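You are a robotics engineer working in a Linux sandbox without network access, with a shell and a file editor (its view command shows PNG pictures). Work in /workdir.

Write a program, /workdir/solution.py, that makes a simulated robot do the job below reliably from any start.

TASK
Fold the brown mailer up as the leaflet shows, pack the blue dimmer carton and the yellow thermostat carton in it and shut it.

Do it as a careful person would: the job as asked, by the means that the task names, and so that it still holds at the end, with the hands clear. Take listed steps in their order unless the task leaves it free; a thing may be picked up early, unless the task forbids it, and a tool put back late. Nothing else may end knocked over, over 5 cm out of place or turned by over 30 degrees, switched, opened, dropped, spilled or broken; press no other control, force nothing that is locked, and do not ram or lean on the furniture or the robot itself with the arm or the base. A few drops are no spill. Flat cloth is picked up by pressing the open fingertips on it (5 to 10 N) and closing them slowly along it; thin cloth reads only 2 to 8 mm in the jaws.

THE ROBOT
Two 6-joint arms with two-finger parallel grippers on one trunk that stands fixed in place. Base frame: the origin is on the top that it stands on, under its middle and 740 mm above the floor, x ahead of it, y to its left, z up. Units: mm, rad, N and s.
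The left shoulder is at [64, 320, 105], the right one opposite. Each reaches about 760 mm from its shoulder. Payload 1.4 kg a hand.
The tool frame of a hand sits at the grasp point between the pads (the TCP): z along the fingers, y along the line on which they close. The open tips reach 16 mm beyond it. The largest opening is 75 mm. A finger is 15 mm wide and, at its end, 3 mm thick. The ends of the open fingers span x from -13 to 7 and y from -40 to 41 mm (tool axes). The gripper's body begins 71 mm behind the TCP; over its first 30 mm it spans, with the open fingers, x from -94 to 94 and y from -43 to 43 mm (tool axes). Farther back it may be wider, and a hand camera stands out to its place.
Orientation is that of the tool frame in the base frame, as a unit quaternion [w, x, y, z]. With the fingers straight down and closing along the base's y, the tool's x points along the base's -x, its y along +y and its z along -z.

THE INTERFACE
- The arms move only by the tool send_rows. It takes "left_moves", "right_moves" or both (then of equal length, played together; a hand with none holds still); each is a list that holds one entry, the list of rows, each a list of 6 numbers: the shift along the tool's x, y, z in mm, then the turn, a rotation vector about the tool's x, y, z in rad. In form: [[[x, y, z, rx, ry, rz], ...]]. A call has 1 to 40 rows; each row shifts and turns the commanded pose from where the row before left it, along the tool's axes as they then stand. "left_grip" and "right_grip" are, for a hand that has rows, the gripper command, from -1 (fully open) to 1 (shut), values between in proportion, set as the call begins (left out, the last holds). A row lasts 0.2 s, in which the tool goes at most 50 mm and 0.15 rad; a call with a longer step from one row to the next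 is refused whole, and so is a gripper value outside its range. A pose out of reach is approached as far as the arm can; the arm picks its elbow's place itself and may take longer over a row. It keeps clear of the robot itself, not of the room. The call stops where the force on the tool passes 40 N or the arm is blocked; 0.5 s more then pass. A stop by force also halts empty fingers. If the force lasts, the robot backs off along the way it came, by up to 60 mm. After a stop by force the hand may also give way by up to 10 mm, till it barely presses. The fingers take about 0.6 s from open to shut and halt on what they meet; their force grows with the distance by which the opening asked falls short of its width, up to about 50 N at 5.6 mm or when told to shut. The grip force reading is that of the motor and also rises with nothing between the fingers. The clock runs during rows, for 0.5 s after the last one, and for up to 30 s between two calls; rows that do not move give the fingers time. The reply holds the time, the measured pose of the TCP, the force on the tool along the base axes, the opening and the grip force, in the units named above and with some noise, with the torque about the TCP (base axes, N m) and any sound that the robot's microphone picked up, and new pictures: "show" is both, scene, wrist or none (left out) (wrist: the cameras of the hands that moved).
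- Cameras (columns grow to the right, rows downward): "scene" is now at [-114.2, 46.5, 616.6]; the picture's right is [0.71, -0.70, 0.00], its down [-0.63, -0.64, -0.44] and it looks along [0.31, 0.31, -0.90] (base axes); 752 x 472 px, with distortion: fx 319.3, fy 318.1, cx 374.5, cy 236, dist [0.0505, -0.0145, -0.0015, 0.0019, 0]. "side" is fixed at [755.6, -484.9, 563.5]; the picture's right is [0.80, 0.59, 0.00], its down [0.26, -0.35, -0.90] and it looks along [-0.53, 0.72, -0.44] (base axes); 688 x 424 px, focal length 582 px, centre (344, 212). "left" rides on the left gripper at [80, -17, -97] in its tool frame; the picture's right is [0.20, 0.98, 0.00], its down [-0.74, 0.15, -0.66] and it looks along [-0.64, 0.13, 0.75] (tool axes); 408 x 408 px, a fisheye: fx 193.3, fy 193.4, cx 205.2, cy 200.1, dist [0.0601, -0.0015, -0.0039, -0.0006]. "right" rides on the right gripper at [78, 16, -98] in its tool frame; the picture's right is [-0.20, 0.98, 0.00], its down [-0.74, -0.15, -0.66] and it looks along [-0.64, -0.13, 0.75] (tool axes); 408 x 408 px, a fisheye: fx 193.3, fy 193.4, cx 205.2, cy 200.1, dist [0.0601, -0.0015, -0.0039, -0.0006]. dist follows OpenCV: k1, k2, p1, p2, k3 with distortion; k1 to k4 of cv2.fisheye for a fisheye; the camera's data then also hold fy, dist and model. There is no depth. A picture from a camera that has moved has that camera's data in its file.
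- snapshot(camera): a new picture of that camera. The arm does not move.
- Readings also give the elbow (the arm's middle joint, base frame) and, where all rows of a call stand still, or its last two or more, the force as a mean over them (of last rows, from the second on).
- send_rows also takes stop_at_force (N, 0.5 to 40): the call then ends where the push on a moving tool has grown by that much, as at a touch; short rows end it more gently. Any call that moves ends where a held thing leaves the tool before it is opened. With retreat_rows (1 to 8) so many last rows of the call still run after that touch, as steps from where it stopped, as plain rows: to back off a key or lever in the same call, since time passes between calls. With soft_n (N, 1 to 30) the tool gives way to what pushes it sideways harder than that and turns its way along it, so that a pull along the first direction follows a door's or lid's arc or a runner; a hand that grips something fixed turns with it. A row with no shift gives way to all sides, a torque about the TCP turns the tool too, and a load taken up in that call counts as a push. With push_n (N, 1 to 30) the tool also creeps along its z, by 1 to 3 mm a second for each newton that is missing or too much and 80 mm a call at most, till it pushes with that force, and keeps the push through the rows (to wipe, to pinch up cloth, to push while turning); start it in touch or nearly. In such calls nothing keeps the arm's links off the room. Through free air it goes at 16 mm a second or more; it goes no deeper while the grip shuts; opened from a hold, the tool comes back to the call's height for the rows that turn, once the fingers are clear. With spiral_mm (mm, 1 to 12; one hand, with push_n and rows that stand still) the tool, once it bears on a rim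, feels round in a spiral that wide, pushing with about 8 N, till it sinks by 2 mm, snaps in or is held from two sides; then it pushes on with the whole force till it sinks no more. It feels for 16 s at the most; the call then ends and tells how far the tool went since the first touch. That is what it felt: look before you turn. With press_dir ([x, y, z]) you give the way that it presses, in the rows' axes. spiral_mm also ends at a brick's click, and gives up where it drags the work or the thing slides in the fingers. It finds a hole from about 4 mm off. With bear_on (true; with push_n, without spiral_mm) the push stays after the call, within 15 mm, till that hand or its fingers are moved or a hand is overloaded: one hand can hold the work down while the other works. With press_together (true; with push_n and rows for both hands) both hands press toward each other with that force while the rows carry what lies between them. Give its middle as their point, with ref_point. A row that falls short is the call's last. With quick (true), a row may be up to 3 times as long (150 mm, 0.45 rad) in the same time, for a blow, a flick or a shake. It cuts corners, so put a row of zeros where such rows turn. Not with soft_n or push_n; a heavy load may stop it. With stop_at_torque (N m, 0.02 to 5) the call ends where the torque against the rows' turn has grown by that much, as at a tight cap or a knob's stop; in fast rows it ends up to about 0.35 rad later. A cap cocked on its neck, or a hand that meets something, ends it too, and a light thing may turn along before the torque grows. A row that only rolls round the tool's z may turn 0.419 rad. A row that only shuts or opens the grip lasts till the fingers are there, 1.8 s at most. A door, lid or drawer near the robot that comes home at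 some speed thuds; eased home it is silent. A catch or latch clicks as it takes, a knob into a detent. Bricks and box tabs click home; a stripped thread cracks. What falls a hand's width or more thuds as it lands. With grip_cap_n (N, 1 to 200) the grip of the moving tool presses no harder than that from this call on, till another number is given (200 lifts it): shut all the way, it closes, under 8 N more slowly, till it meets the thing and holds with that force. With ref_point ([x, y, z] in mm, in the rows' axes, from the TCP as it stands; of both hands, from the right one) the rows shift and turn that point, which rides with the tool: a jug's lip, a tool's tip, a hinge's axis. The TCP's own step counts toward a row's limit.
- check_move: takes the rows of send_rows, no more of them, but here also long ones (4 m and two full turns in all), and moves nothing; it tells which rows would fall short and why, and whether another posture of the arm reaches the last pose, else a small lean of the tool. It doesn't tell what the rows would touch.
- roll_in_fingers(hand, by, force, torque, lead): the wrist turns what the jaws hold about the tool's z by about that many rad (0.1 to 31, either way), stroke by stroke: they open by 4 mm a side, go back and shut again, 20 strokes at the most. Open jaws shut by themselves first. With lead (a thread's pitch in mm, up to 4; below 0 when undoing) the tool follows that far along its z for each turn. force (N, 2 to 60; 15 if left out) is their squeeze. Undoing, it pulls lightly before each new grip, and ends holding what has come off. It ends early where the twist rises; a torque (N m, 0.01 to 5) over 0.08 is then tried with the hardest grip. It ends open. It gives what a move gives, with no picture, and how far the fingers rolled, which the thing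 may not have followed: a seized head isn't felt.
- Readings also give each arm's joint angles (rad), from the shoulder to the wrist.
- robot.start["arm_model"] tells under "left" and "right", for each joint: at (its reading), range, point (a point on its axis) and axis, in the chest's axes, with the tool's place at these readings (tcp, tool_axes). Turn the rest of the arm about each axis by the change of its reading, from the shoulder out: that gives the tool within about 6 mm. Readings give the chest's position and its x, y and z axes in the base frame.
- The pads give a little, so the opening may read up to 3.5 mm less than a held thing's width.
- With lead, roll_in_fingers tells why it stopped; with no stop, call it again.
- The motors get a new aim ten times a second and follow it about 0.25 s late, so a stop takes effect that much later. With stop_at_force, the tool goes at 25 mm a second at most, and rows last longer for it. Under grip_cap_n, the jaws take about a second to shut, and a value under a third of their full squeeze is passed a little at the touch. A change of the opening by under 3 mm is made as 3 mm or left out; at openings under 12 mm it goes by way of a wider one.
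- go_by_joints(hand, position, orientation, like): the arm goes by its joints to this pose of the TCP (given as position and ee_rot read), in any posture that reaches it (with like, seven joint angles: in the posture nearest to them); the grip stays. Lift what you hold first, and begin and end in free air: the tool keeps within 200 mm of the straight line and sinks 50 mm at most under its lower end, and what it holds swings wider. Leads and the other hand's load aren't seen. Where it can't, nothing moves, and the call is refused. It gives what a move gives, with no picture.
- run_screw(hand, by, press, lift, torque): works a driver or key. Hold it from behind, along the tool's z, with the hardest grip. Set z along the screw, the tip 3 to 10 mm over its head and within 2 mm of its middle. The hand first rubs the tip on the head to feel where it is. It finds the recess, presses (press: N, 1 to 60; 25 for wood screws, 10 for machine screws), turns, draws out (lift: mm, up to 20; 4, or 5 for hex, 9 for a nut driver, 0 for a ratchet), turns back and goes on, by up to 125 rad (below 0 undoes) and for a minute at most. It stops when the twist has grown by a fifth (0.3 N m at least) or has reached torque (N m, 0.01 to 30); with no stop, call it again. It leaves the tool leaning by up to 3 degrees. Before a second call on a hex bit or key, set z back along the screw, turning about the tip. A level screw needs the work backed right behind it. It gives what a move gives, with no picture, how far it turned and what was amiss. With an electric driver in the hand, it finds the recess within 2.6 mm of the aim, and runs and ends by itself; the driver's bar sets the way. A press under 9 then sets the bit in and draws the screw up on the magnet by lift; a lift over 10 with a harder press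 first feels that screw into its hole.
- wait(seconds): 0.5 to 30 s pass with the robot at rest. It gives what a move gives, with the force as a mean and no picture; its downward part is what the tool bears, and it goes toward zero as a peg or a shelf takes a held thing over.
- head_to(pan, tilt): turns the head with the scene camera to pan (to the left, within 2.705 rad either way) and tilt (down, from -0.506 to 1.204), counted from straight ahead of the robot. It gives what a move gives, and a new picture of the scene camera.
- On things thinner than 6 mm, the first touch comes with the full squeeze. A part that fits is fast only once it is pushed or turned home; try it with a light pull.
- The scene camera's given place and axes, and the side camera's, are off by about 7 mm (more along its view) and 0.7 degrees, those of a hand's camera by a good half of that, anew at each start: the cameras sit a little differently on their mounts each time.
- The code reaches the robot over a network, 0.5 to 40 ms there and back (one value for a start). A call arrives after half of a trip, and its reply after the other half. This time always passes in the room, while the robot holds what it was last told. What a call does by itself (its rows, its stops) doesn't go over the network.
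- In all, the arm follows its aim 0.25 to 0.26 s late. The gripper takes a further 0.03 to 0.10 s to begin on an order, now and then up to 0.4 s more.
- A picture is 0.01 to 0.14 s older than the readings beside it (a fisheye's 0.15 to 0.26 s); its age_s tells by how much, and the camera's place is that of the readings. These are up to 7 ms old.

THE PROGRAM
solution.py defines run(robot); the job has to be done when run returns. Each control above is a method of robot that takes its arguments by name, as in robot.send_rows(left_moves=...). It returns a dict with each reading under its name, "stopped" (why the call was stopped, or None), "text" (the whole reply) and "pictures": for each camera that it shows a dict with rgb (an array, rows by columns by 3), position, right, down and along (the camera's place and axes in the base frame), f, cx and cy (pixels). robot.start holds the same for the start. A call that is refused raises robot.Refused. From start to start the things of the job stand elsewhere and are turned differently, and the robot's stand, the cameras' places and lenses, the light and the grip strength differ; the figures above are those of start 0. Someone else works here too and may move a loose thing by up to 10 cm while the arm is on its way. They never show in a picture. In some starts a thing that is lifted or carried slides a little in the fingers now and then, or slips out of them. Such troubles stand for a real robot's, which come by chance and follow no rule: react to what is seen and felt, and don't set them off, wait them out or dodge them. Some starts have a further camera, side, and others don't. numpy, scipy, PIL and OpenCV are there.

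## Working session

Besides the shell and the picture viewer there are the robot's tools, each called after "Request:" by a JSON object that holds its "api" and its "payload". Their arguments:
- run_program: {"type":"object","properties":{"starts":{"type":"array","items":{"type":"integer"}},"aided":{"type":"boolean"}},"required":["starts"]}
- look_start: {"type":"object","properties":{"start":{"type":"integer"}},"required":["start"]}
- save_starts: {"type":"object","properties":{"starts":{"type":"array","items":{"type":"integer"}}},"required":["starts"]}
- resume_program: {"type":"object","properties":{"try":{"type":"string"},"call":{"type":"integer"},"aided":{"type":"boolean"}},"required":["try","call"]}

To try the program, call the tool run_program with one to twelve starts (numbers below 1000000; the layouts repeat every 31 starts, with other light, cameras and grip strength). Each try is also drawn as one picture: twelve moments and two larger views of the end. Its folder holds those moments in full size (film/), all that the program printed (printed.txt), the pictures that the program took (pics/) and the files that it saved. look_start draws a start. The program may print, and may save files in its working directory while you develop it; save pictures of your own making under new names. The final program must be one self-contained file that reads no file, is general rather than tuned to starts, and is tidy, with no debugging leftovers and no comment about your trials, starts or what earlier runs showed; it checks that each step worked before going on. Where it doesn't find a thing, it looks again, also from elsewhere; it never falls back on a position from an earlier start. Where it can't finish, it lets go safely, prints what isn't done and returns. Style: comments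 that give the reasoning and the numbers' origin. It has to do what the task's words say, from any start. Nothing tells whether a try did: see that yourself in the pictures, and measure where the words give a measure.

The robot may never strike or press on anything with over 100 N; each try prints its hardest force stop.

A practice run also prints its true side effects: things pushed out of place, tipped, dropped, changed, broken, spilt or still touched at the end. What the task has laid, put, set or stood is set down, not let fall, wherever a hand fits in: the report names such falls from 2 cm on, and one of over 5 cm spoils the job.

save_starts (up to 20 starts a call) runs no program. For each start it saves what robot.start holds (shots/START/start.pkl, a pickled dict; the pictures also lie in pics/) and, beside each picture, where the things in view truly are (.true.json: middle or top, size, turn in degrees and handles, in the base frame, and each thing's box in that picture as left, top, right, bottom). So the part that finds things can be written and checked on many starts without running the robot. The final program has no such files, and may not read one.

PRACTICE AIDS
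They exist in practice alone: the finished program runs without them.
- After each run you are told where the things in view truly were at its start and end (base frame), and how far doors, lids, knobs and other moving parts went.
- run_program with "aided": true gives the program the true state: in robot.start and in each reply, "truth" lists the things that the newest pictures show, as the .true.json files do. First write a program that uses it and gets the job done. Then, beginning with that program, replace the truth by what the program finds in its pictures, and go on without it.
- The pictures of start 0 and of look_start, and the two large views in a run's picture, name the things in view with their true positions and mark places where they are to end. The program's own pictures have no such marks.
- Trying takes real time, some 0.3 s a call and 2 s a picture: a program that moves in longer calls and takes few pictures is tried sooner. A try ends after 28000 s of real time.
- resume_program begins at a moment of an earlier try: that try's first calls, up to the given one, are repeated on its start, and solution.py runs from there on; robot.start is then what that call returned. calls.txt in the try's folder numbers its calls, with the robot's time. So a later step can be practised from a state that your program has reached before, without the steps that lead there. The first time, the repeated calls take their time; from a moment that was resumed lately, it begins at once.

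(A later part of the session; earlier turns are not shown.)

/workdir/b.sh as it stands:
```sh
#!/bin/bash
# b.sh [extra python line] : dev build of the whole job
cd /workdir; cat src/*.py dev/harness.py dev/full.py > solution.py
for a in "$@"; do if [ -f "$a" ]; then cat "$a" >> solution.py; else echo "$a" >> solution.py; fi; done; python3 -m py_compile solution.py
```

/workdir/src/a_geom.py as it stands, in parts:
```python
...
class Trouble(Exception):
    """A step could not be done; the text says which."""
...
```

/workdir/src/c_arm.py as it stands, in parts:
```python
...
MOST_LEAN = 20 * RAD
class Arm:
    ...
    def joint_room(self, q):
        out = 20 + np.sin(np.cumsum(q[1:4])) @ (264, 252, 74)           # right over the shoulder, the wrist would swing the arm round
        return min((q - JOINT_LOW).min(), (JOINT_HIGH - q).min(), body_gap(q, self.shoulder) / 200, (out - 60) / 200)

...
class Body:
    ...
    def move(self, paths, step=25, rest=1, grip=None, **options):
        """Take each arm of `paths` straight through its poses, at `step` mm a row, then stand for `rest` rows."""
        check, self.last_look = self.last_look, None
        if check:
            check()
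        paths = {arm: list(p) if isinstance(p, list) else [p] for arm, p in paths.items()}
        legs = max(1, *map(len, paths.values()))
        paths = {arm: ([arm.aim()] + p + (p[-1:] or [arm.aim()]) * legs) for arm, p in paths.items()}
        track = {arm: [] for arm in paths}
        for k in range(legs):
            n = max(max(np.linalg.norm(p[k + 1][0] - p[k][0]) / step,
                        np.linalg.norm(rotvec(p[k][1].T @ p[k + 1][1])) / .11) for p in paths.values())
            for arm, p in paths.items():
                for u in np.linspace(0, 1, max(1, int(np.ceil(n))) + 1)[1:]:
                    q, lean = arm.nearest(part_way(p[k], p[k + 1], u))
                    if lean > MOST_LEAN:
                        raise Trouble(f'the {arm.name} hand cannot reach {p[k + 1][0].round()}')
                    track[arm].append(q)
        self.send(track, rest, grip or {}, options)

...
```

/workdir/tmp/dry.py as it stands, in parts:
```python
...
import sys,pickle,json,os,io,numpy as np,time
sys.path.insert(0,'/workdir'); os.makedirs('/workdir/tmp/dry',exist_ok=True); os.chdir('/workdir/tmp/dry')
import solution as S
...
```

```bash
cd /workdir; export OMP_NUM_THREADS=1 OPENBLAS_NUM_THREADS=1; W=1 python3 tmp/dry.py 15 0 2 22 25 4 | grep -v "ideal\|^The mailer\|variant\|carry to\|why (0\.[0-5]\|^wall" | uniq -c | cut -c5-150
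```

```text
  1 ######## 15
  1    plan raise the back wall: here inf -> [ 240. -115.  186.] 1.76 cpu16
  1       why (1.37, 'move', 'lean / (12 * RAD))', 'right', 'raise_back_wall', 1495, '[ 254. -343.  206.]')
  1    stroke from [ 174. -174.   59.]
  1    stroke from [ 217. -142.  110.]
  1    stroke from [ 233. -120.  153.]
  1    plan raise the back wall: here 1.91 cpu31
  1       why (1.53, 'move', '1 - (self.gaps(balls[:', 'left', 'raise_back_wall', 1499, '[260.  -2. -38.]')
  1    plan raise the front wall: here 0.73 cpu32
  1    plan fold the left ears in: here inf -> [220. -40. -90.] 0.51 cpu33
  1    plan fold the right ears in: here inf -> [220.  40. -90.] 0.51 cpu35
  1    plan crease the left side wall: here inf -> [ 220. -100.  -90.] 0.61 cpu37
  1    plan crease the right side wall: here inf -> [235.   0. -80.] 0.53 cpu39
  1    plan roll the left side wall over: here 1.60 -> [250. -60. -80.] 0.57 cpu40
  1    plan roll the right side wall over: here 0.57 cpu41
  1    plan pack the blue dimmer carton: here 0.57 cpu42
  1    plan pack the yellow thermostat carton: here 0.57 cpu43
  1    plan fold the wings and the tuck: here inf -> [220.   0. -90.] 0.49 cpu45
  1 ## the right hand cannot reach [ 230. -150.  135.]
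  1 == 337 t785 fold the wings and the tuck #2
  1 ## the right hand cannot reach [ 230. -150.  135.]
  1    plan fold the wings and the tuck: here 0.89 -> [ 310.  -80. -100.] 0.72 cpu49
  1 == 357 t837 fold the wings and the tuck #3
  1    plan lower the lid: here 0.59 cpu51
  1 ## The mailer is folded, packed and shut.
  1 calls 411 t 975.1000000000001 cpu 51 01:51:09
  1 ######## 0
  1    plan raise the back wall: here inf -> [255.  55. -16.] 0.59 cpu3
  1    stroke from [185. 162.  80.]
  1    stroke from [244. 125.  53.]
  1    stroke from [306.  87.  21.]
  1    stroke from [259.  57. -13.]
  1    plan raise the back wall: here 0.59 cpu8
  1    plan fold the left ears in: here inf -> [280. -20. -90.] 0.38 cpu9
  1    plan fold the right ears in: here inf -> [280.  40. -80.] 0.54 cpu11
  1    plan crease the left side wall: here inf -> [280.   0. -90.] 0.37 cpu11
  1    plan pack the blue dimmer carton: here 1.49 -> [235. -20. -90.] 0.47 cpu15
  1    plan fold the wings and the tuck: here inf -> [250.  20. -80.] 0.97 cpu22
  1       why (0.77, 'move', '1 - (self.gaps(balls[:', 'right', 'tuck_in', 1877, '[202. -32. 121.]')
  1 ## the left hand cannot reach [234. 169. 135.]
  1    plan fold the wings and the tuck: here 0.97 cpu27
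  1       why (0.77, 'move', '1 - (self.gaps(balls[:', 'right', 'tuck_in', 1877, '[202. -32. 121.]')
  1 == 349 t788 fold the wings and the tuck #2
  1 ## the left hand cannot reach [234. 169. 135.]
  1    plan fold the wings and the tuck: here 1.37 -> [265. -20. -80.] 1.22 cpu35
  1       why (1.05, 'lay', '(45 - self.room.suppor', '', 'strain', 2062, '')
  1 == 379 t864 fold the wings and the tuck #3
  1    plan lower the lid: here 1.22 -> [220.  40. -90.] 0.51 cpu37
  1 ## The mailer is folded, packed and shut.
  1 calls 440 t 1025.3999999999999 cpu 39 01:50:56
  1 ######## 2
  1    plan raise the back wall: here inf -> [195.  35. -16.] 0.86 cpu45
  1       why (0.62, 'lay', '.75 - np.linalg.norm(c', '', 'strain', 2062, '')
  1    stroke from [139.  -7. 263.]
  1    stroke from [ 84.  -7. 263.]
  1    stroke from [140.  12. 309.]
  1    plan raise the back wall: here 0.99 cpu51
  1       why (0.72, 'lay', '.75 - np.linalg.norm(c', '', 'strain', 2062, '')
  1    plan raise the front wall: here 0.86 -> [195.  95. -16.] 0.60 cpu52
  1    stroke from [190.  33. 341.]
  1    plan fold the right ears in: here inf -> [ 295.    0. -100.] 0.38 cpu53
  1    plan fold the left ears in: here 1.52 -> [295.   0. -90.] 0.30 cpu55
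  1    plan crease the right side wall: here 0.65 -> [295.  20. -90.] 0.35 cpu56
  1 ## The mailer is folded, packed and shut.
  1 calls 364 t 837.6000000000009 cpu 24 01:51:20
  1 ######## 22
  1    plan raise the back wall: here inf -> [240.  95.  -6.] 1.65 cpu70
  1       why (1.32, 'move', '1 - (self.gaps(balls[:', 'right', 'raise_back_wall', 1499, '[257. -19. -35.]')
  1    stroke from [163. 119. 256.]
  1    stroke from [176. 149. 346.]
  1    plan raise the back wall: here 1.73 cpu87
  1       why (1.41, 'move', '1 - (self.gaps(balls[:', 'right', 'raise_back_wall', 1499, '[251. -17. -36.]')
  1    plan raise the front wall: here 0.83 cpu88
  1    plan fold the right ears in: here inf -> [ 340.  140. -100.] 0.75 cpu90
  1    plan fold the left ears in: here 1.04 cpu95
  1    plan crease the right side wall: here 1.49 -> [355. 140. -90.] 0.69 cpu96
  1    plan crease the left side wall: here 0.68 -> [295.  80. -90.] 0.50 cpu97
  1    plan roll the right side wall over: here 1.38 -> [340.  80. -90.] 0.53 cpu98
  1    plan roll the left side wall over: here 0.53 cpu99
  1    plan pack the blue dimmer carton: here 0.53 -> [295.  20. -90.] 0.35 cpu100
  1    plan fold the wings and the tuck: here inf -> [340.  40. -90.] 0.49 cpu102
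  1 ## The mailer is folded, packed and shut.
  1 calls 371 t 845.3000000000004 cpu 53 01:52:03
  1 ######## 25
  1    plan raise the back wall: here inf -> [270.  35. -16.] 0.36 cpu64
  1    stroke from [222. 164.  89.]
  1    stroke from [256.  81.  30.]
  1    plan fold the left ears in: here inf -> [295.   0. -90.] 0.33 cpu68
  1    plan fold the right ears in: here 1.57 -> [280.  40. -80.] 0.49 cpu69
  1    plan crease the left side wall: here inf -> [295.   0. -90.] 0.33 cpu70
  1    plan pack the blue dimmer carton: here 1.45 -> [250.   0. -90.] 0.44 cpu73
  1    plan fold the wings and the tuck: here inf -> [250.  40. -80.] 1.14 cpu82
  1       why (0.91, 'move', '1 - (self.gaps(balls[:', 'right', 'fold_wings', 1815, '[269. -84. 140.]')
  1 ## the left hand cannot reach [234. 189. 135.]
  1    plan fold the wings and the tuck: here 1.14 cpu89
  1       why (0.91, 'move', '1 - (self.gaps(balls[:', 'right', 'fold_wings', 1815, '[269. -84. 140.]')
  1 == 337 t779 fold the wings and the tuck #2
  1 ## the left hand cannot reach [234. 189. 135.]
  1    plan fold the wings and the tuck: here 1.54 -> [265.   0. -80.] 1.18 cpu97
  1       why (1.02, 'move', '1 - (self.gaps(balls[:', 'right', 'tuck_in', 1877, '[217. -52. 121.]')
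  1 == 366 t853 fold the wings and the tuck #3
  1    plan lower the lid: here 1.18 -> [235.  40. -90.] 0.48 cpu99
  1 ## The mailer is folded, packed and shut.
  1 calls 427 t 1014.1000000000013 cpu 38 01:51:58
  1 ######## 4
  1    plan raise the back wall: here inf -> [300. -55. 186.] 0.50 cpu104
  1    stroke from [174. -92. 109.]
  1    stroke from [248. -65. 152.]
  1    plan raise the back wall: here 0.51 cpu107
  1    plan raise the front wall: here 0.51 cpu107
  1    plan fold the left ears in: here inf -> [ 310. -100.  -90.] 0.55 cpu108
  1    plan fold the right ears in: here inf -> [ 340.  -40. -110.] 0.62 cpu110
  1    plan crease the left side wall: here 1.88 -> [ 340. -100.  -90.] 0.57 cpu111
  1    plan crease the right side wall: here 0.57 -> [325. -20. -90.] 0.39 cpu112
  1    plan roll the left side wall over: here 1.25 -> [325. -60. -90.] 0.47 cpu113
  1    plan roll the right side wall over: here 0.47 -> [295.   0. -90.] 0.30 cpu114
  1 ## The mailer is folded, packed and shut.
  1 calls 373 t 873.9000000000004 cpu 18 01:52:15
```

```bash
cd /workdir; cat src/i_lid.py src/h_pack.py
```

```text
# ------------------------------------------------------------------ the lid

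def on_lid(panel, x, y, z=MID, wing=0, **angles):
    """A point of the flat blank, and the turn of its panel, once the box stands and the lid's creases are at `angles`."""
    R, t = panel_frames({'back': 89, 'wing+': wing, **angles})[panel]
    return R @ vec(x, y, z) + t, R


def from_the_side(slant):
    """Tool axes, on the flat blank, of jaws that come in along X; by `slant` they point toward the box."""
    return rot_z(slant * RAD) @ vec([0, 0, -1], [-1, 0, 0], [0, 1, 0])


def together(hands, *waypoints, opening=None, **options):
    """Take both hands through the same waypoints, mirrored; a list gives each hand its own."""
    if opening is not None:
        options['grip'] = {hand.arm: opening for hand in hands}
    hands[0].body.move({hand.arm: [hand.pose(*(w[k] if isinstance(w, list) else w)) for w in waypoints]
                        for k, hand in enumerate(hands)}, **options)


def on_wing(wing, x=104):
    point, R = on_lid('wing+', x, 178 + (x - 104) * .33, wing=wing)
    return point, R @ from_the_side(18)


def take_wing(hand):
    angle = min(hand.mailer.angles['wing' + SIGN[hand.side]], 60)
    hand.reach(*on_wing(angle, 165), 55)
    hand.go(on_wing(angle), step=15)
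    hand.grip(*on_wing(angle), 'wing')


def crease_tuck(hand):
    """Twist the tuck over from the side. It is left half open: only its spring against the front wall keeps the lid shut."""
    def gripped(angle, x=54):
        point, R = on_lid('tuck', x, 263, tuck=angle)
        return point, R @ from_the_side(2)

    hand.reach(*gripped(0, 102), 60)
    hand.go(gripped(0), step=15)
    hand.grip(*gripped(0), 'tuck')
    hand.go(*((*gripped(a), -3 * UP) for a in np.linspace(0, 108, 5)), step=10, rest=SET)
    hand.body.note('twisted')
    hand.go(*(gripped(a) for a in (85, 65)), step=10)
    hand.go(gripped(65), opening=36, rest=2)
    hand.go(gripped(65, 100))
    hand.mailer.angles['tuck'] = 65


def fold_wings(hands):
    """Fold each wing flat on to the lid, from where it springs back to square. The other hand holds the box."""
    def astride(x, ahead, push=0):
        point, R = on_lid('lid', x, 178, MID + ahead)
        return point, R @ from_the_side(12), vec(-push, 0, -1)

    body = hands[0].body
    for hand in hands:
        hand.go(*((*on_wing(a), -1.5 * UP) for a in (30, 60, 85, 110, 85, 58)), step=12)
        hand.go(on_wing(56), opening=30, rest=2)
        hand.go(on_wing(56, 160), (vec(150, 10, 135), on_wing(25)[1]), astride(140, 5)[:2], step=18, rest=0)
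        body.note('released')
        for x, ahead, opening, push in ((110, 5, 50, 0), (85, 5, 50, 3), (65, 5, 50, 4), (50, 8, 36, 4), (45, 6, 20, 2), (45, 1.5, 0, 0)):
            hand.go(astride(x, ahead, push), opening=opening, step=8, rest=2)
        body.note('pinched')
    body.wait(5)
    together(hands, astride(45, 8), opening=36, rest=2)
    together(hands, astride(70, 5), astride(125, 5), step=12)
    body.note('wings done')
    hands[0].mailer.angles.update({'wing+': 95, 'wing-': 95})


def fold_lid_flaps(body, mailer):
    hands = [hand_at(body, mailer, side) for side in (1, -1)]
    take_wing(hands[1])
    if mailer.angles['tuck'] < 35:
        crease_tuck(hands[0])
    take_wing(hands[0])
    fold_wings(hands)


def lower_lid(body, mailer):
    """Break the lid's crease, which takes the wings inside the walls. The fingers' straight edge lies across the lid's
    corner and slides on it, so that the push is too steep to shift the box."""
    hand, across = hand_at(body, mailer, 1), (62, 140, -40, 0)

    def on_corner(lid, above=0):
        R = tool(*across[:3])
        return on_lid('lid', 20, 236.2, 0, lid=lid)[0] + (15 + lid / 4) * R[:, 2] - 6 * R[:, 0] + above * UP, across

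    hand.reach(*on_corner(0, 25))
    hand.go(*((*on_corner(lid), vec(0, -.4, -1) * force) for lid, force in ((3, 3), (15, 5), (26, 5), (36, 4), (46, 3))), step=8)
    hand.body.note('lid 46')
    hand.go((*on_corner(54), vec(0, 0, -2)), step=8, rest=SET)
    hand.body.note('lid 54')
    hand.go(on_corner(45, 10), on_corner(33, 30), step=10)
    mailer.angles['lid'] = 34


def tuck_in(body, mailer):
    """Straddle the corner of lid and tuck. The front finger bends the tuck till it clears the front wall, the rear one
    brings the lid down. The box is too light to bend the tuck against, so the other hand stands behind it."""
    def wedge(lid, tuck, radius, push=0, above=0):
        front, rear = on_lid('tuck', 5, 236.2 + radius, 0, lid=lid, tuck=tuck)[0], on_lid('lid', 5, 201, 0, lid=lid)[0]
        R = rot([np.arctan2(*(rear - front)[:0:-1]), 0, 0]) @ tool(45, 180, 0)
        return ((front + rear) / 2 - 6 * R[:, 0] - above * R[:, 2], R, vec(0, push, 0)), np.linalg.norm(front - rear)

    hand, stop = (hand_at(body, mailer, side) for side in (1, -1))
    behind, leaning = vec(15, 64, 46), rot([-20 * RAD, 0, 0]) @ tool(50, 180, 0)
    stop.reach(behind + vec(20, 25, 25), leaning)
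    stop.go((behind, leaning), step=10)
    lid, tuck = mailer.angles['lid'], mailer.angles['tuck']
    (point, R, _), width = wedge(lid, tuck, 44, above=30)
    hand.reach(point, R, width)
    hand.go(wedge(lid, tuck, 44)[0], wedge(lid + 5, tuck + 3, 44, .5)[0], step=8)
    hand.body.note('seated')
    for lid, tuck, radius, push in ((42, 82, 43, 1.5), (47, 100, 41, 2.5), (52, 117, 39, 3), (61, 117, 37, 3), (70, 113, 34, 2.5)):
        waypoint, width = wedge(lid, tuck, radius, push)
        together((hand, stop), [waypoint, (behind, leaning, vec(0, -push, 0))], grip={hand.arm: width}, step=6, rest=2)
        hand.body.note(f'wedge {lid} {tuck} {hand.miss(*waypoint[:2])}')
    body.wait(4)
    together((hand, stop), [wedge(70, 113, 34, above=4)[0], (behind + vec(0, 5, 0), leaning)], grip={hand.arm: 54}, step=8)
    together((hand, stop), [wedge(70, 113, 34, above=60)[0], (behind + vec(60, 25, 60), leaning)], step=12)
    mailer.angles.update(lid=68, tuck=106)


def press_shut(body, mailer):
    """Press the lid home and hold it till its crease has set."""
    hand, upright = hand_at(body, mailer, 1), (10, 160, -60, 0)

    def on_top(lid, force=0, above=0):
        return on_lid('lid', 5, 215, -2, lid=lid)[0] + above * UP, upright, -force * UP

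    lid = mailer.angles['lid']
    hand.reach(*on_top(lid, above=25)[:2])
    hand.go(on_top(lid), on_top(82, 6), on_top(90, 12), step=6, rest=SET)
    hand.body.note('pressed')
    hand.go(on_top(90), on_top(90, above=10), step=3, rest=0)
    hand.go(on_top(90, above=55))
    mailer.angles.update(lid=90, tuck=91)


# ------------------------------------------------------------------ packing

CARRYING = (0, None, -90, 25)            # pitched, so that the hand's plate clears the standing lid


def over_carton(body, carton, arm):
    """Bring the open hand over a carton, and give it."""
    hand = Hand(body, arm, carton, 1)
    hand.reach(vec(0, 0, 92 if carton.foot == 3 else 62), CARRYING, min(carton.size[0] + 26, 75))
    return hand


def take_carton(hand, carton):
    """Grip a carton across its width, 2 mm over what it stands on; that is felt, since it tells how low to set it down."""
    body, low = hand.body, vec(0, 0, carton.foot + 3)
    hand.follow((low + 42 * UP, CARRYING), step=15)
    body.touch({hand.arm: hand.pose(low, CARRYING)}, known=False)
    low = low + hand.miss(low, CARRYING)[2] * UP
    body.note('landed')
    if low[2] > carton.foot + 15:
        raise Trouble(f'the fingers came down on the {carton.name}')
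    hand.go((low + 2 * UP, CARRYING), rest=0)
    hand.go((low + 2 * UP, CARRYING), opening=0, rest=7, grip_cap_n=25)
    body.note('gripped')
    if not body.holds(hand.arm, carton.size[0] - 6):
        raise Trouble(f'the fingers missed the {carton.name}')
    hand.arm.load = carton
    hand.go((vec(0, 0, 92 if carton.foot == 3 else 50), CARRYING), step=15)


def set_down(hand, point):
    """Lower the hand's carton till it stands at a point, and let go of it."""
    body, carton, low = hand.body, hand.arm.load, point + 5 * UP
    lag = hand.follow((low + 76 * UP, CARRYING), (low + 20 * UP, CARRYING), step=15) * (1, 1, 0)
    hand.go((low + lag - 5 * UP, CARRYING), step=5, rest=2)
    body.note('set')
    if hand.miss(low, CARRYING)[2] > 11:
        hand.go((low + 85 * UP, CARRYING), step=15)
        raise Trouble(f'the {carton.name} does not go down')
    hand.go((low + lag - 2 * UP, CARRYING), opening=carton.size[0] + 9, rest=4, grip_cap_n=200)
    hand.arm.load = None
    hand.go((low + vec(0, -8, 88), CARRYING), step=18)
```

```bash
cd /workdir; cat > tmp/e3.py <<'E'
import sys; sys.path.insert(0,'/workdir/tmp'); from ed import *
sub('c_arm','(out - 60) / 200','(out - 36) / 200')
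sub('c_arm','''                    if lean > MOST_LEAN:
                        raise Trouble(f'the {arm.name} hand cannot reach {p[k + 1][0].round()}')
                    track[arm].append(q)
''','''                    if lean > MOST_LEAN and (u == 1 or not track[arm]):
                        raise Trouble(f'the {arm.name} hand cannot reach {p[k + 1][0].round()}')
                    track[arm].append(q if lean <= MOST_LEAN else track[arm][-1])
''')
E
python3 tmp/e3.py && ./b.sh; export OMP_NUM_THREADS=1 OPENBLAS_NUM_THREADS=1; W=1 python3 tmp/dry.py 0 25 | grep -v "ideal\|^The mailer\|variant\|carry to\|why (0\.[0-5]\|^wall" | uniq -c | cut -c5-150 | grep -A4 "wings"
```

```text
  1    plan fold the wings and the tuck: here inf -> [250.  20. -80.] 0.97 cpu23
  1       why (0.77, 'move', '1 - (self.gaps(balls[:', 'right', 'tuck_in', 1877, '[202. -32. 121.]')
  1    plan lower the lid: here 0.97 -> [220.  40. -90.] 0.51 cpu24
  1 ## The mailer is folded, packed and shut.
  1 calls 387 t 892.9000000000002 cpu 26 01:53:10
--
  1    plan fold the wings and the tuck: here inf -> [250.  40. -80.] 1.14 cpu21
  1       why (0.91, 'move', '1 - (self.gaps(balls[:', 'right', 'fold_wings', 1815, '[269. -84. 140.]')
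  1    plan lower the lid: here 0.56 cpu22
  1 ## The mailer is folded, packed and shut.
  1 calls 369 t 865.7000000000013 cpu 23 01:53:07
```

```bash
cd /workdir; ls; cat b.sh; wc -l src/*.py dev/*.py solution.py; cat dev/full.py; ls runs | tail -5
```

```text
__pycache__
b.sh
dev
o.sh
pics
runs
shots
solution.py
src
start0
tmp
#!/bin/bash
# b.sh [extra python line] : dev build of the whole job
cd /workdir; cat src/*.py dev/harness.py dev/full.py > solution.py
for a in "$@"; do if [ -f "$a" ]; then cat "$a" >> solution.py; else echo "$a" >> solution.py; fi; done; python3 -m py_compile solution.py
   253 src/a_geom.py
   102 src/b2_model.py
   190 src/b3_see.py
   122 src/b4_room.py
   119 src/b_flat.py
   305 src/c_arm.py
    80 src/d_cal.py
    66 src/e_drag.py
   306 src/f_fold.py
   165 src/g_side.py
    44 src/h_pack.py
   142 src/i_lid.py
   406 src/j_job.py
    18 dev/arm.py
    36 dev/cal0.py
    25 dev/cam.py
    15 dev/coll.py
    84 dev/common.py
    14 dev/e1.py
    27 dev/e2.py
    64 dev/fit0.py
    47 dev/full.py
    54 dev/h0.py
   175 dev/h1.py
    48 dev/harness.py
    24 dev/kin.py
    28 dev/mkres.py
    20 dev/sheet.py
    31 dev/x1.py
    31 dev/x10.py
     9 dev/x11.py
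    41 dev/x2.py
     4 dev/x3.py
    20 dev/x3b.py
     4 dev/x4.py
    28 dev/x5.py
    37 dev/x6.py
    17 dev/x7.py
    10 dev/x8.py
    21 dev/x9.py
  2395 solution.py
  5627 total
# dev hooks for the whole job
import builtins
def print(*a): P('##',*a); builtins.print(*a) if str(a[0]).startswith(('Not done','The mailer is')) else None
SH={'front':'f','back':'b','lid':'l','tuck':'t'}
def short(n): return SH.get(n) or ''.join(w[0] for w in n[:-1].split())+n[-1]
def truth_angles(r):
    out={}
    for n,v in r.T.items():
        if 'now' not in v: continue
        w=n.split(); sd={'right':'+','left':'-'}.get(w[0],''); k=' '.join(w[1:] if sd else w)
        k={'front wall':'front','back wall':'back','tuck flap':'tuck','outer wall':'outer','wall top':'top','inner wall':'inner','lid wing':'wing'}.get(k,k)
        out[k+sd]=v['now']
    return out
def _seen(b,m,doubt,shown):
    r=b.robot; T=truth_angles(r); s=f'{r.n} t{r.t:.0f} seen {m.pose[:2].round()} {wrap(m.pose[2])/RAD:.0f} d{doubt:.3f} s{shown:.2f}'
    if hasattr(r,'M'): e=m.pose-r.pose(); s+=f" e{e[:2]} {wrap(e[2])/RAD:.1f}"+(f" TILT{r.M['tilt']}" if r.M['tilt']>2 else '')
    import sys
    if sys._getframe(1).f_code.co_name=='look':
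        fixed=[n for sd in m.locked for n in side_creases(sd)]
        s+=' '+' '.join(f"{short(n)}{a:.0f}"+(f"({T[n]:.0f})" if n in T and abs(T[n]-a)>4 else '') for n,a in m.angles.items() if n!='floor' and n not in fixed and max(abs(a),abs(T.get(n,0)))>6)
        if m.locked: s+=f' L{sorted(m.locked)}'
    else: s='   '+s
    P(s)
Body.seen=_seen
Body.surveyed=lambda b,S:P('survey',[S.count(a) for a in (None,*b.arms)],*[a.offset/([RAD]*6+[1]*3) for a in b.arms],b.head_shift,((S.poses[-1]-b.robot.pose()+[0,0,np.pi])%[1e9,1e9,2*np.pi]*[0,0,1/RAD]-[0,0,180])[2:] if hasattr(b.robot,'M') else '',(S.poses[-1]-b.robot.pose())[:2] if hasattr(b.robot,'M') else '')
Body.planned=lambda b,step,cost,goal,least:P(f'   plan {step.name}: here {cost:.2f}'+('' if goal is None else f' -> {(goal*[1,1,1/RAD]).round()} {least:.2f}')+f' cpu{time.process_time():.0f}')
def _begin(b,step):
    r=b.robot; r.tag=step.name; P(f'== {r.n} t{r.t:.0f} {step.name} #{len(step.tried_at)}')
    j=r.job; pickle.dump(dict(n=r.n,arms=[(a.offset,a.mount,a.command) for a in b.arms],head=b.head_shift,m=vars(j.mailer),room=vars(j.room),cartons=[vars(c) for c in j.cartons],step=step.name),open(f'state{r.n}.pkl','wb'))
Body.begin=_begin
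def _cs(b,c,exp):
    t=b.robot.T.get(c.name); P(f'   carton {c.colour} {c.pose[:2]} {c.pose[2]/RAD:.0f} foot{c.foot} w{c.size[0]} vs head {(c.pose-exp)*[1,1,1/RAD]}',c.pose[:2]-t['centre'][:2] if t else '')
Body.carton_seen=_cs
NOTES=(); LATEST=1e11
def _note(b,tag,*a):
    r=b.robot
    if r.tag.startswith(NOTES):
        r.rep('      '+tag,*[a for a in b.arms if a.pose()[0][2]<108 or abs(a.pose()[0][1])<300])
Body.note=_note; Rehearsal.note=lambda *a:None
_Job=Job
class Job(_Job):
    def __init__(s,r): P('wall',time.strftime('%H:%M:%S')); assert time.time()<LATEST; super().__init__(r); r.job=s; r.body=s.body
run=main(run)
Rehearsal.variant=lambda b,s:True
def _variant(b,side):
    v=(side>0)^(int(abs(b.robot.start['right_position'][2])*10)%2==0); P('   variant','AB'[v]); return v
Body.variant=_variant
084_start7
084_start8
085_start25
086_start25
087_start8
```

Request:
{"api": "run_program", "payload": {"starts": [0,8,2,22,15,3,11,25,4,5,6,7], "aided": true}}

```text
start 0: the program ran to its end; ended at 1197 s after 526 calls; force stops 1, the hardest at 40 N; side effects: none; picture: runs/088_start0/film.png
truly, at the start (base frame, mm): brown mailer middle [206.0, 159.0, 2.0], turned 79.0 degrees; blue dimmer carton middle [198.0, 539.0, 19.0], turned -170.0 degrees; brown mailer inside top [202.0, 159.0, 3.0], turned 79.0 degrees; yellow thermostat carton middle [213.0, 451.0, 17.0], turned -170.0 degrees; order board middle [205.0, 497.0, 4.0], turned -170.0 degrees; brown mailer right inner wall middle [244.0, 349.0, 2.0], turned to 0.0 degrees (shut 90.0, open 0.0); brown mailer right lid wing middle [50.0, 298.0, 2.0], turned to 0.0 degrees (shut 90.0, open 0.0); brown mailer right back ear middle [141.0, 290.0, 2.0], turned to 0.0 degrees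 (shut 90.0, open 0.0); brown mailer right wall top middle [238.0, 315.0, 2.0], turned to 0.0 degrees (shut 90.0, open 0.0); brown mailer left front ear middle [270.0, 27.0, 2.0], turned to -0.0 degrees (shut 90.0, open 0.0); brown mailer left inner wall middle [167.0, -32.0, 2.0], turned to 0.0 degrees (shut 90.0, open 0.0); brown mailer right outer wall middle [231.0, 281.0, 2.0], turned to -0.0 degrees (shut 90.0, open 0.0); brown mailer left wall top middle [174.0, 2.0, 2.0], turned to 0.0 degrees (shut 90.0, open 0.0); brown mailer left outer wall middle [181.0, 36.0, 2.0], turned to -0.0 degrees (shut 90.0, open 0.0); brown mailer right front ear middle [316.0, 255.0, 2.0], turned to -0.0 degrees (shut 90.0, open 0.0); brown mailer lid middle [30.0, 194.0, 2.0], turned to -0.0 degrees (shut 90.0, open 0.0)
truly, at the end (base frame, mm): brown mailer middle [301.0, 58.0, 2.0], turned -94.0 degrees; blue dimmer carton middle [198.0, 539.0, 19.0], turned -170.0 degrees; brown mailer inside top [305.0, 58.0, 3.0], turned -94.0 degrees; yellow thermostat carton middle [213.0, 451.0, 17.0], turned -170.0 degrees; order board middle [205.0, 497.0, 4.0], turned -170.0 degrees; brown mailer left inner wall middle [313.0, 230.0, 32.0], turned to 71.4 degrees (shut 90.0, open 0.0); brown mailer left wall top middle [312.0, 218.0, 2.0], turned to 2.2 degrees (shut 90.0, open 0.0); brown mailer left front ear middle [266.0, 163.0, 36.0], turned to 62.3 degrees (shut 90.0, open 0.0); brown mailer left outer wall middle [310.0, 183.0, 2.0], turned to -0.0 degrees (shut 90.0, open 0.0); brown mailer left lid wing middle [364.0, 160.0, 123.0], turned to -1.3 degrees (shut 90.0, open 0.0); brown mailer left back ear middle [340.0, 152.0, 31.0], turned to 77.1 degrees (shut 90.0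, open 0.0); brown mailer right inner wall middle [289.0, -118.0, 31.0], turned to 61.2 degrees (shut 90.0, open 0.0); brown mailer right wall top middle [290.0, -101.0, 3.0], turned to 1.9 degrees (shut 90.0, open 0.0); brown mailer front wall middle [236.0, 63.0, 32.0], turned to 78.6 degrees (shut 90.0, open 0.0); brown mailer right outer wall middle [293.0, -67.0, 2.0], turned to 0.8 degrees (shut 90.0, open 0.0); brown mailer lid middle [357.0, 54.0, 122.0], turned to -1.3 degrees (shut 90.0, open 0.0)
truly, parts that move: brown mailer right inner wall turns from 90 (shut) to 0 (open) degrees: 0 at the start, -0.1 to 113.3 on the way, 61.2 at the end; brown mailer right lid wing turns from 90 (shut) to 0 (open) degrees: 0 at the start, -1.2 to 4.9 on the way, -1 at the end; brown mailer right back ear turns from 90 (shut) to 0 (open) degrees: 0 at the start, -72.4 to 143.6 on the way, 80.9 at the end; brown mailer right wall top turns from 90 (shut) to 0 (open) degrees: 0 at the start, -0.1 to 14.2 on the way, 1.9 at the end; brown mailer left front ear turns from 90 (shut) to 0 (open) degrees: -0 at the start, -5.3 to 146 on the way, 62.3 at the end; brown mailer left inner wall turns from 90 (shut) to 0 (open) degrees: 0 at the start, 0 to 110.8 on the way, 71.4 at the end; brown mailer right outer wall turns from 90 (shut) to 0 (open) degrees: -0 at the start, -1.7 to 8.8 on the way, 0.8 at the end; brown mailer left wall top turns from 90 (shut) to 0 (open) degrees: 0 at the start, 0 to 14 on the way, 2.2 at the end
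Not done: roll the left side wall over; roll the right side wall over; pack the blue dimmer carton; pack the yellow thermostat carton; fold the wings and the tuck; lower the lid; tuck the lid in; press the lid shut

start 8: the program ran to its end; ended at 1138 s after 490 calls; force stops 0; side effects: none; picture: runs/088_start8/film.png
truly, at the start (base frame, mm): brown mailer middle [219.0, 135.0, 2.0], turned 94.0 degrees; blue dimmer carton middle [252.0, 468.0, 19.0], turned 48.0 degrees; brown mailer inside top [215.0, 135.0, 3.0], turned 94.0 degrees; yellow thermostat carton middle [185.0, 528.0, 17.0], turned 48.0 degrees; order board middle [220.0, 497.0, 4.0], turned 48.0 degrees; brown mailer left inner wall middle [233.0, -59.0, 2.0], turned to 0.0 degrees (shut 90.0, open 0.0); brown mailer left wall top middle [230.0, -25.0, 2.0], turned to 0.0 degrees (shut 90.0, open 0.0); brown mailer left front ear middle [316.0, 25.0, 2.0], turned to -0.0 degrees (shut 90.0, open 0.0); brown mailer left outer wall middle [228.0, 10.0, 2.0], turned to -0.0 degrees (shut 90.0, open 0.0); brown mailer right inner wall middle [205.0, 328.0, 2.0], turned to 0.0 degrees (shut 90.0, open 0.0); brown mailer right wall top middle [207.0, 294.0, 2.0], turned to 0.0 degrees (shut 90.0, open 0.0); brown mailer left back ear middle [138.0, 12.0, 2.0], turned to 0.0 degrees (shut 90.0, open 0.0); brown mailer right back ear middle [122.0, 244.0, 2.0], turned to 0.0 degrees (shut 90.0, open 0.0); brown mailer right outer wall middle [210.0, 259.0, 2.0], turned to -0.0 degrees (shut 90.0, open 0.0)
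truly, at the end (base frame, mm): brown mailer middle [308.0, -10.0, 2.0], turned -86.0 degrees; blue dimmer carton middle [252.0, 468.0, 19.0], turned 48.0 degrees; brown mailer inside top [312.0, -10.0, 3.0], turned -86.0 degrees; yellow thermostat carton middle [185.0, 528.0, 17.0], turned 48.0 degrees; order board middle [220.0, 497.0, 4.0], turned 48.0 degrees; brown mailer right inner wall middle [320.0, -170.0, 45.0], turned to 28.1 degrees (shut 90.0, open 0.0); brown mailer right wall top middle [319.0, -167.0, 12.0], turned to 53.8 degrees (shut 90.0, open 0.0); brown mailer left wall top middle [296.0, 147.0, 9.0], turned to 63.4 degrees (shut 90.0, open 0.0); brown mailer left inner wall middle [297.0, 133.0, 38.0], turned to 54.1 degrees (shut 90.0, open 0.0); brown mailer right outer wall middle [317.0, -134.0, 5.0], turned to 6.3 degrees (shut 90.0, open 0.0); brown mailer left outer wall middle [299.0, 115.0, 4.0], turned to 3.7 degrees (shut 90.0, open 0.0); brown mailer right front ear middle [282.0, -104.0, 32.0], turned to 85.9 degrees (shut 90.0, open 0.0); brown mailer right lid wing middle [372.0, -111.0, 123.0], turned to -1.5 degrees (shut 90.0, open 0.0); brown mailer left front ear middle [268.0, 80.0, 32.0], turned to 85.1 degrees (shut 90.0, open 0.0); brown mailer left lid wing middle [335.0, 77.0, 122.0], turned to 82.5 degrees (shut 90.0, open 0.0); brown mailer right back ear middle [347.0, -100.0, 31.0], turned to 82.7 degrees (shut 90.0, open 0.0)
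truly, parts that move: brown mailer left inner wall turns from 90 (shut) to 0 (open) degrees: 0 at the start, 0 to 103.6 on the way, 54.1 at the end; brown mailer left wall top turns from 90 (shut) to 0 (open) degrees: 0 at the start, -0.1 to 119.7 on the way, 63.4 at the end; brown mailer left front ear turns from 90 (shut) to 0 (open) degrees: -0 at the start, -65 to 151.9 on the way, 85.1 at the end; brown mailer left outer wall turns from 90 (shut) to 0 (open) degrees: -0 at the start, -2.9 to 31.2 on the way, 3.7 at the end; brown mailer right inner wall turns from 90 (shut) to 0 (open) degrees: 0 at the start, 0 to 63.1 on the way, 28.1 at the end; brown mailer right wall top turns from 90 (shut) to 0 (open) degrees: 0 at the start, 0 to 96.5 on the way, 53.8 at the end; brown mailer left back ear turns from 90 (shut) to 0 (open) degrees: 0 at the start, -74.1 to 153 on the way, 85.6 at the end; brown mailer right back ear turns from 90 (shut) to 0 (open) degrees: 0 at the start, -74.1 to 143 on the way, 82.7 at the end
Not done: roll the left side wall over; roll the right side wall over; pack the blue dimmer carton; pack the yellow thermostat carton; fold the wings and the tuck; lower the lid; tuck the lid in; press the lid shut

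start 2: the program ran to its end; ended at 472 s after 218 calls; force stops 1, the hardest at 40 N; side effects: none; picture: runs/088_start2/film.png
truly, at the start (base frame, mm): brown mailer middle [145.0, -9.0, 2.0], turned -97.0 degrees; blue dimmer carton middle [310.0, -353.0, 19.0], turned 162.0 degrees; brown mailer inside top [149.0, -9.0, 3.0], turned -97.0 degrees; yellow thermostat carton middle [282.0, -438.0, 17.0], turned 162.0 degrees; order board middle [297.0, -394.0, 4.0], turned 162.0 degrees; brown mailer left lid wing middle [336.0, 75.0, 2.0], turned to 0.0 degrees (shut 90.0, open 0.0); brown mailer left back ear middle [247.0, 96.0, 2.0], turned to 0.0 degrees (shut 90.0, open 0.0); brown mailer left inner wall middle [168.0, 184.0, 2.0], turned to 0.0 degrees (shut 90.0, open 0.0); brown mailer left wall top middle [164.0, 150.0, 2.0], turned to 0.0 degrees (shut 90.0, open 0.0); brown mailer left outer wall middle [160.0, 115.0, 2.0], turned to -0.0 degrees (shut 90.0, open 0.0); mailer leaflet middle [540.0, -6.0, 133.0], turned -98.0 degrees; left module board middle [338.0, 262.0, -217.0], turned -90.0 degrees; white switch module middle [288.0, 378.0, -200.0], turned -90.0 degrees; brown mailer lid middle [324.0, -30.0, 2.0], turned to -0.0 degrees (shut 90.0, open 0.0); brown mailer tuck flap middle [408.0, -39.0, 2.0], turned to -0.0 degrees (shut 90.0, open 0.0); brown mailer right inner wall middle [123.0, -202.0, 2.0], turned to 0.0 degrees (shut 90.0, open 0.0)
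truly, at the end (base frame, mm): brown mailer middle [217.0, 68.0, 2.0], turned -14.0 degrees; blue dimmer carton middle [310.0, -353.0, 19.0], turned 162.0 degrees; brown mailer inside top [218.0, 72.0, 3.0], turned -14.0 degrees; yellow thermostat carton middle [282.0, -438.0, 17.0], turned 162.0 degrees; order board middle [297.0, -394.0, 4.0], turned 162.0 degrees; brown mailer tuck flap middle [283.0, 325.0, 2.0], turned to 0.1 degrees (shut 90.0, open 0.0); brown mailer left lid wing middle [160.0, 269.0, 2.0], turned to 1.1 degrees (shut 90.0, open 0.0); brown mailer lid middle [262.0, 242.0, 2.0], turned to 0.1 degrees (shut 90.0, open 0.0); brown mailer right lid wing middle [364.0, 217.0, 2.0], turned to 0.3 degrees (shut 90.0, open 0.0); brown mailer left back ear middle [127.0, 183.0, 2.0], turned to 0.9 degrees (shut 90.0, open 0.0); brown mailer back wall middle [240.0, 156.0, 2.0], turned to -0.0 degrees (shut 90.0, open 0.0); brown mailer right back ear middle [352.0, 126.0, 2.0], turned to 0.2 degrees (shut 90.0, open 0.0); white switch module middle [288.0, 378.0, -200.0], turned -90.0 degrees; brown mailer left outer wall middle [96.0, 99.0, 2.0], turned to 0.1 degrees (shut 90.0, open 0.0); brown mailer left wall top middle [62.0, 108.0, 2.0], turned to 0.3 degrees (shut 90.0, open 0.0); brown mailer left inner wall middle [29.0, 116.0, 2.0], turned to 0.1 degrees (shut 90.0, open 0.0)
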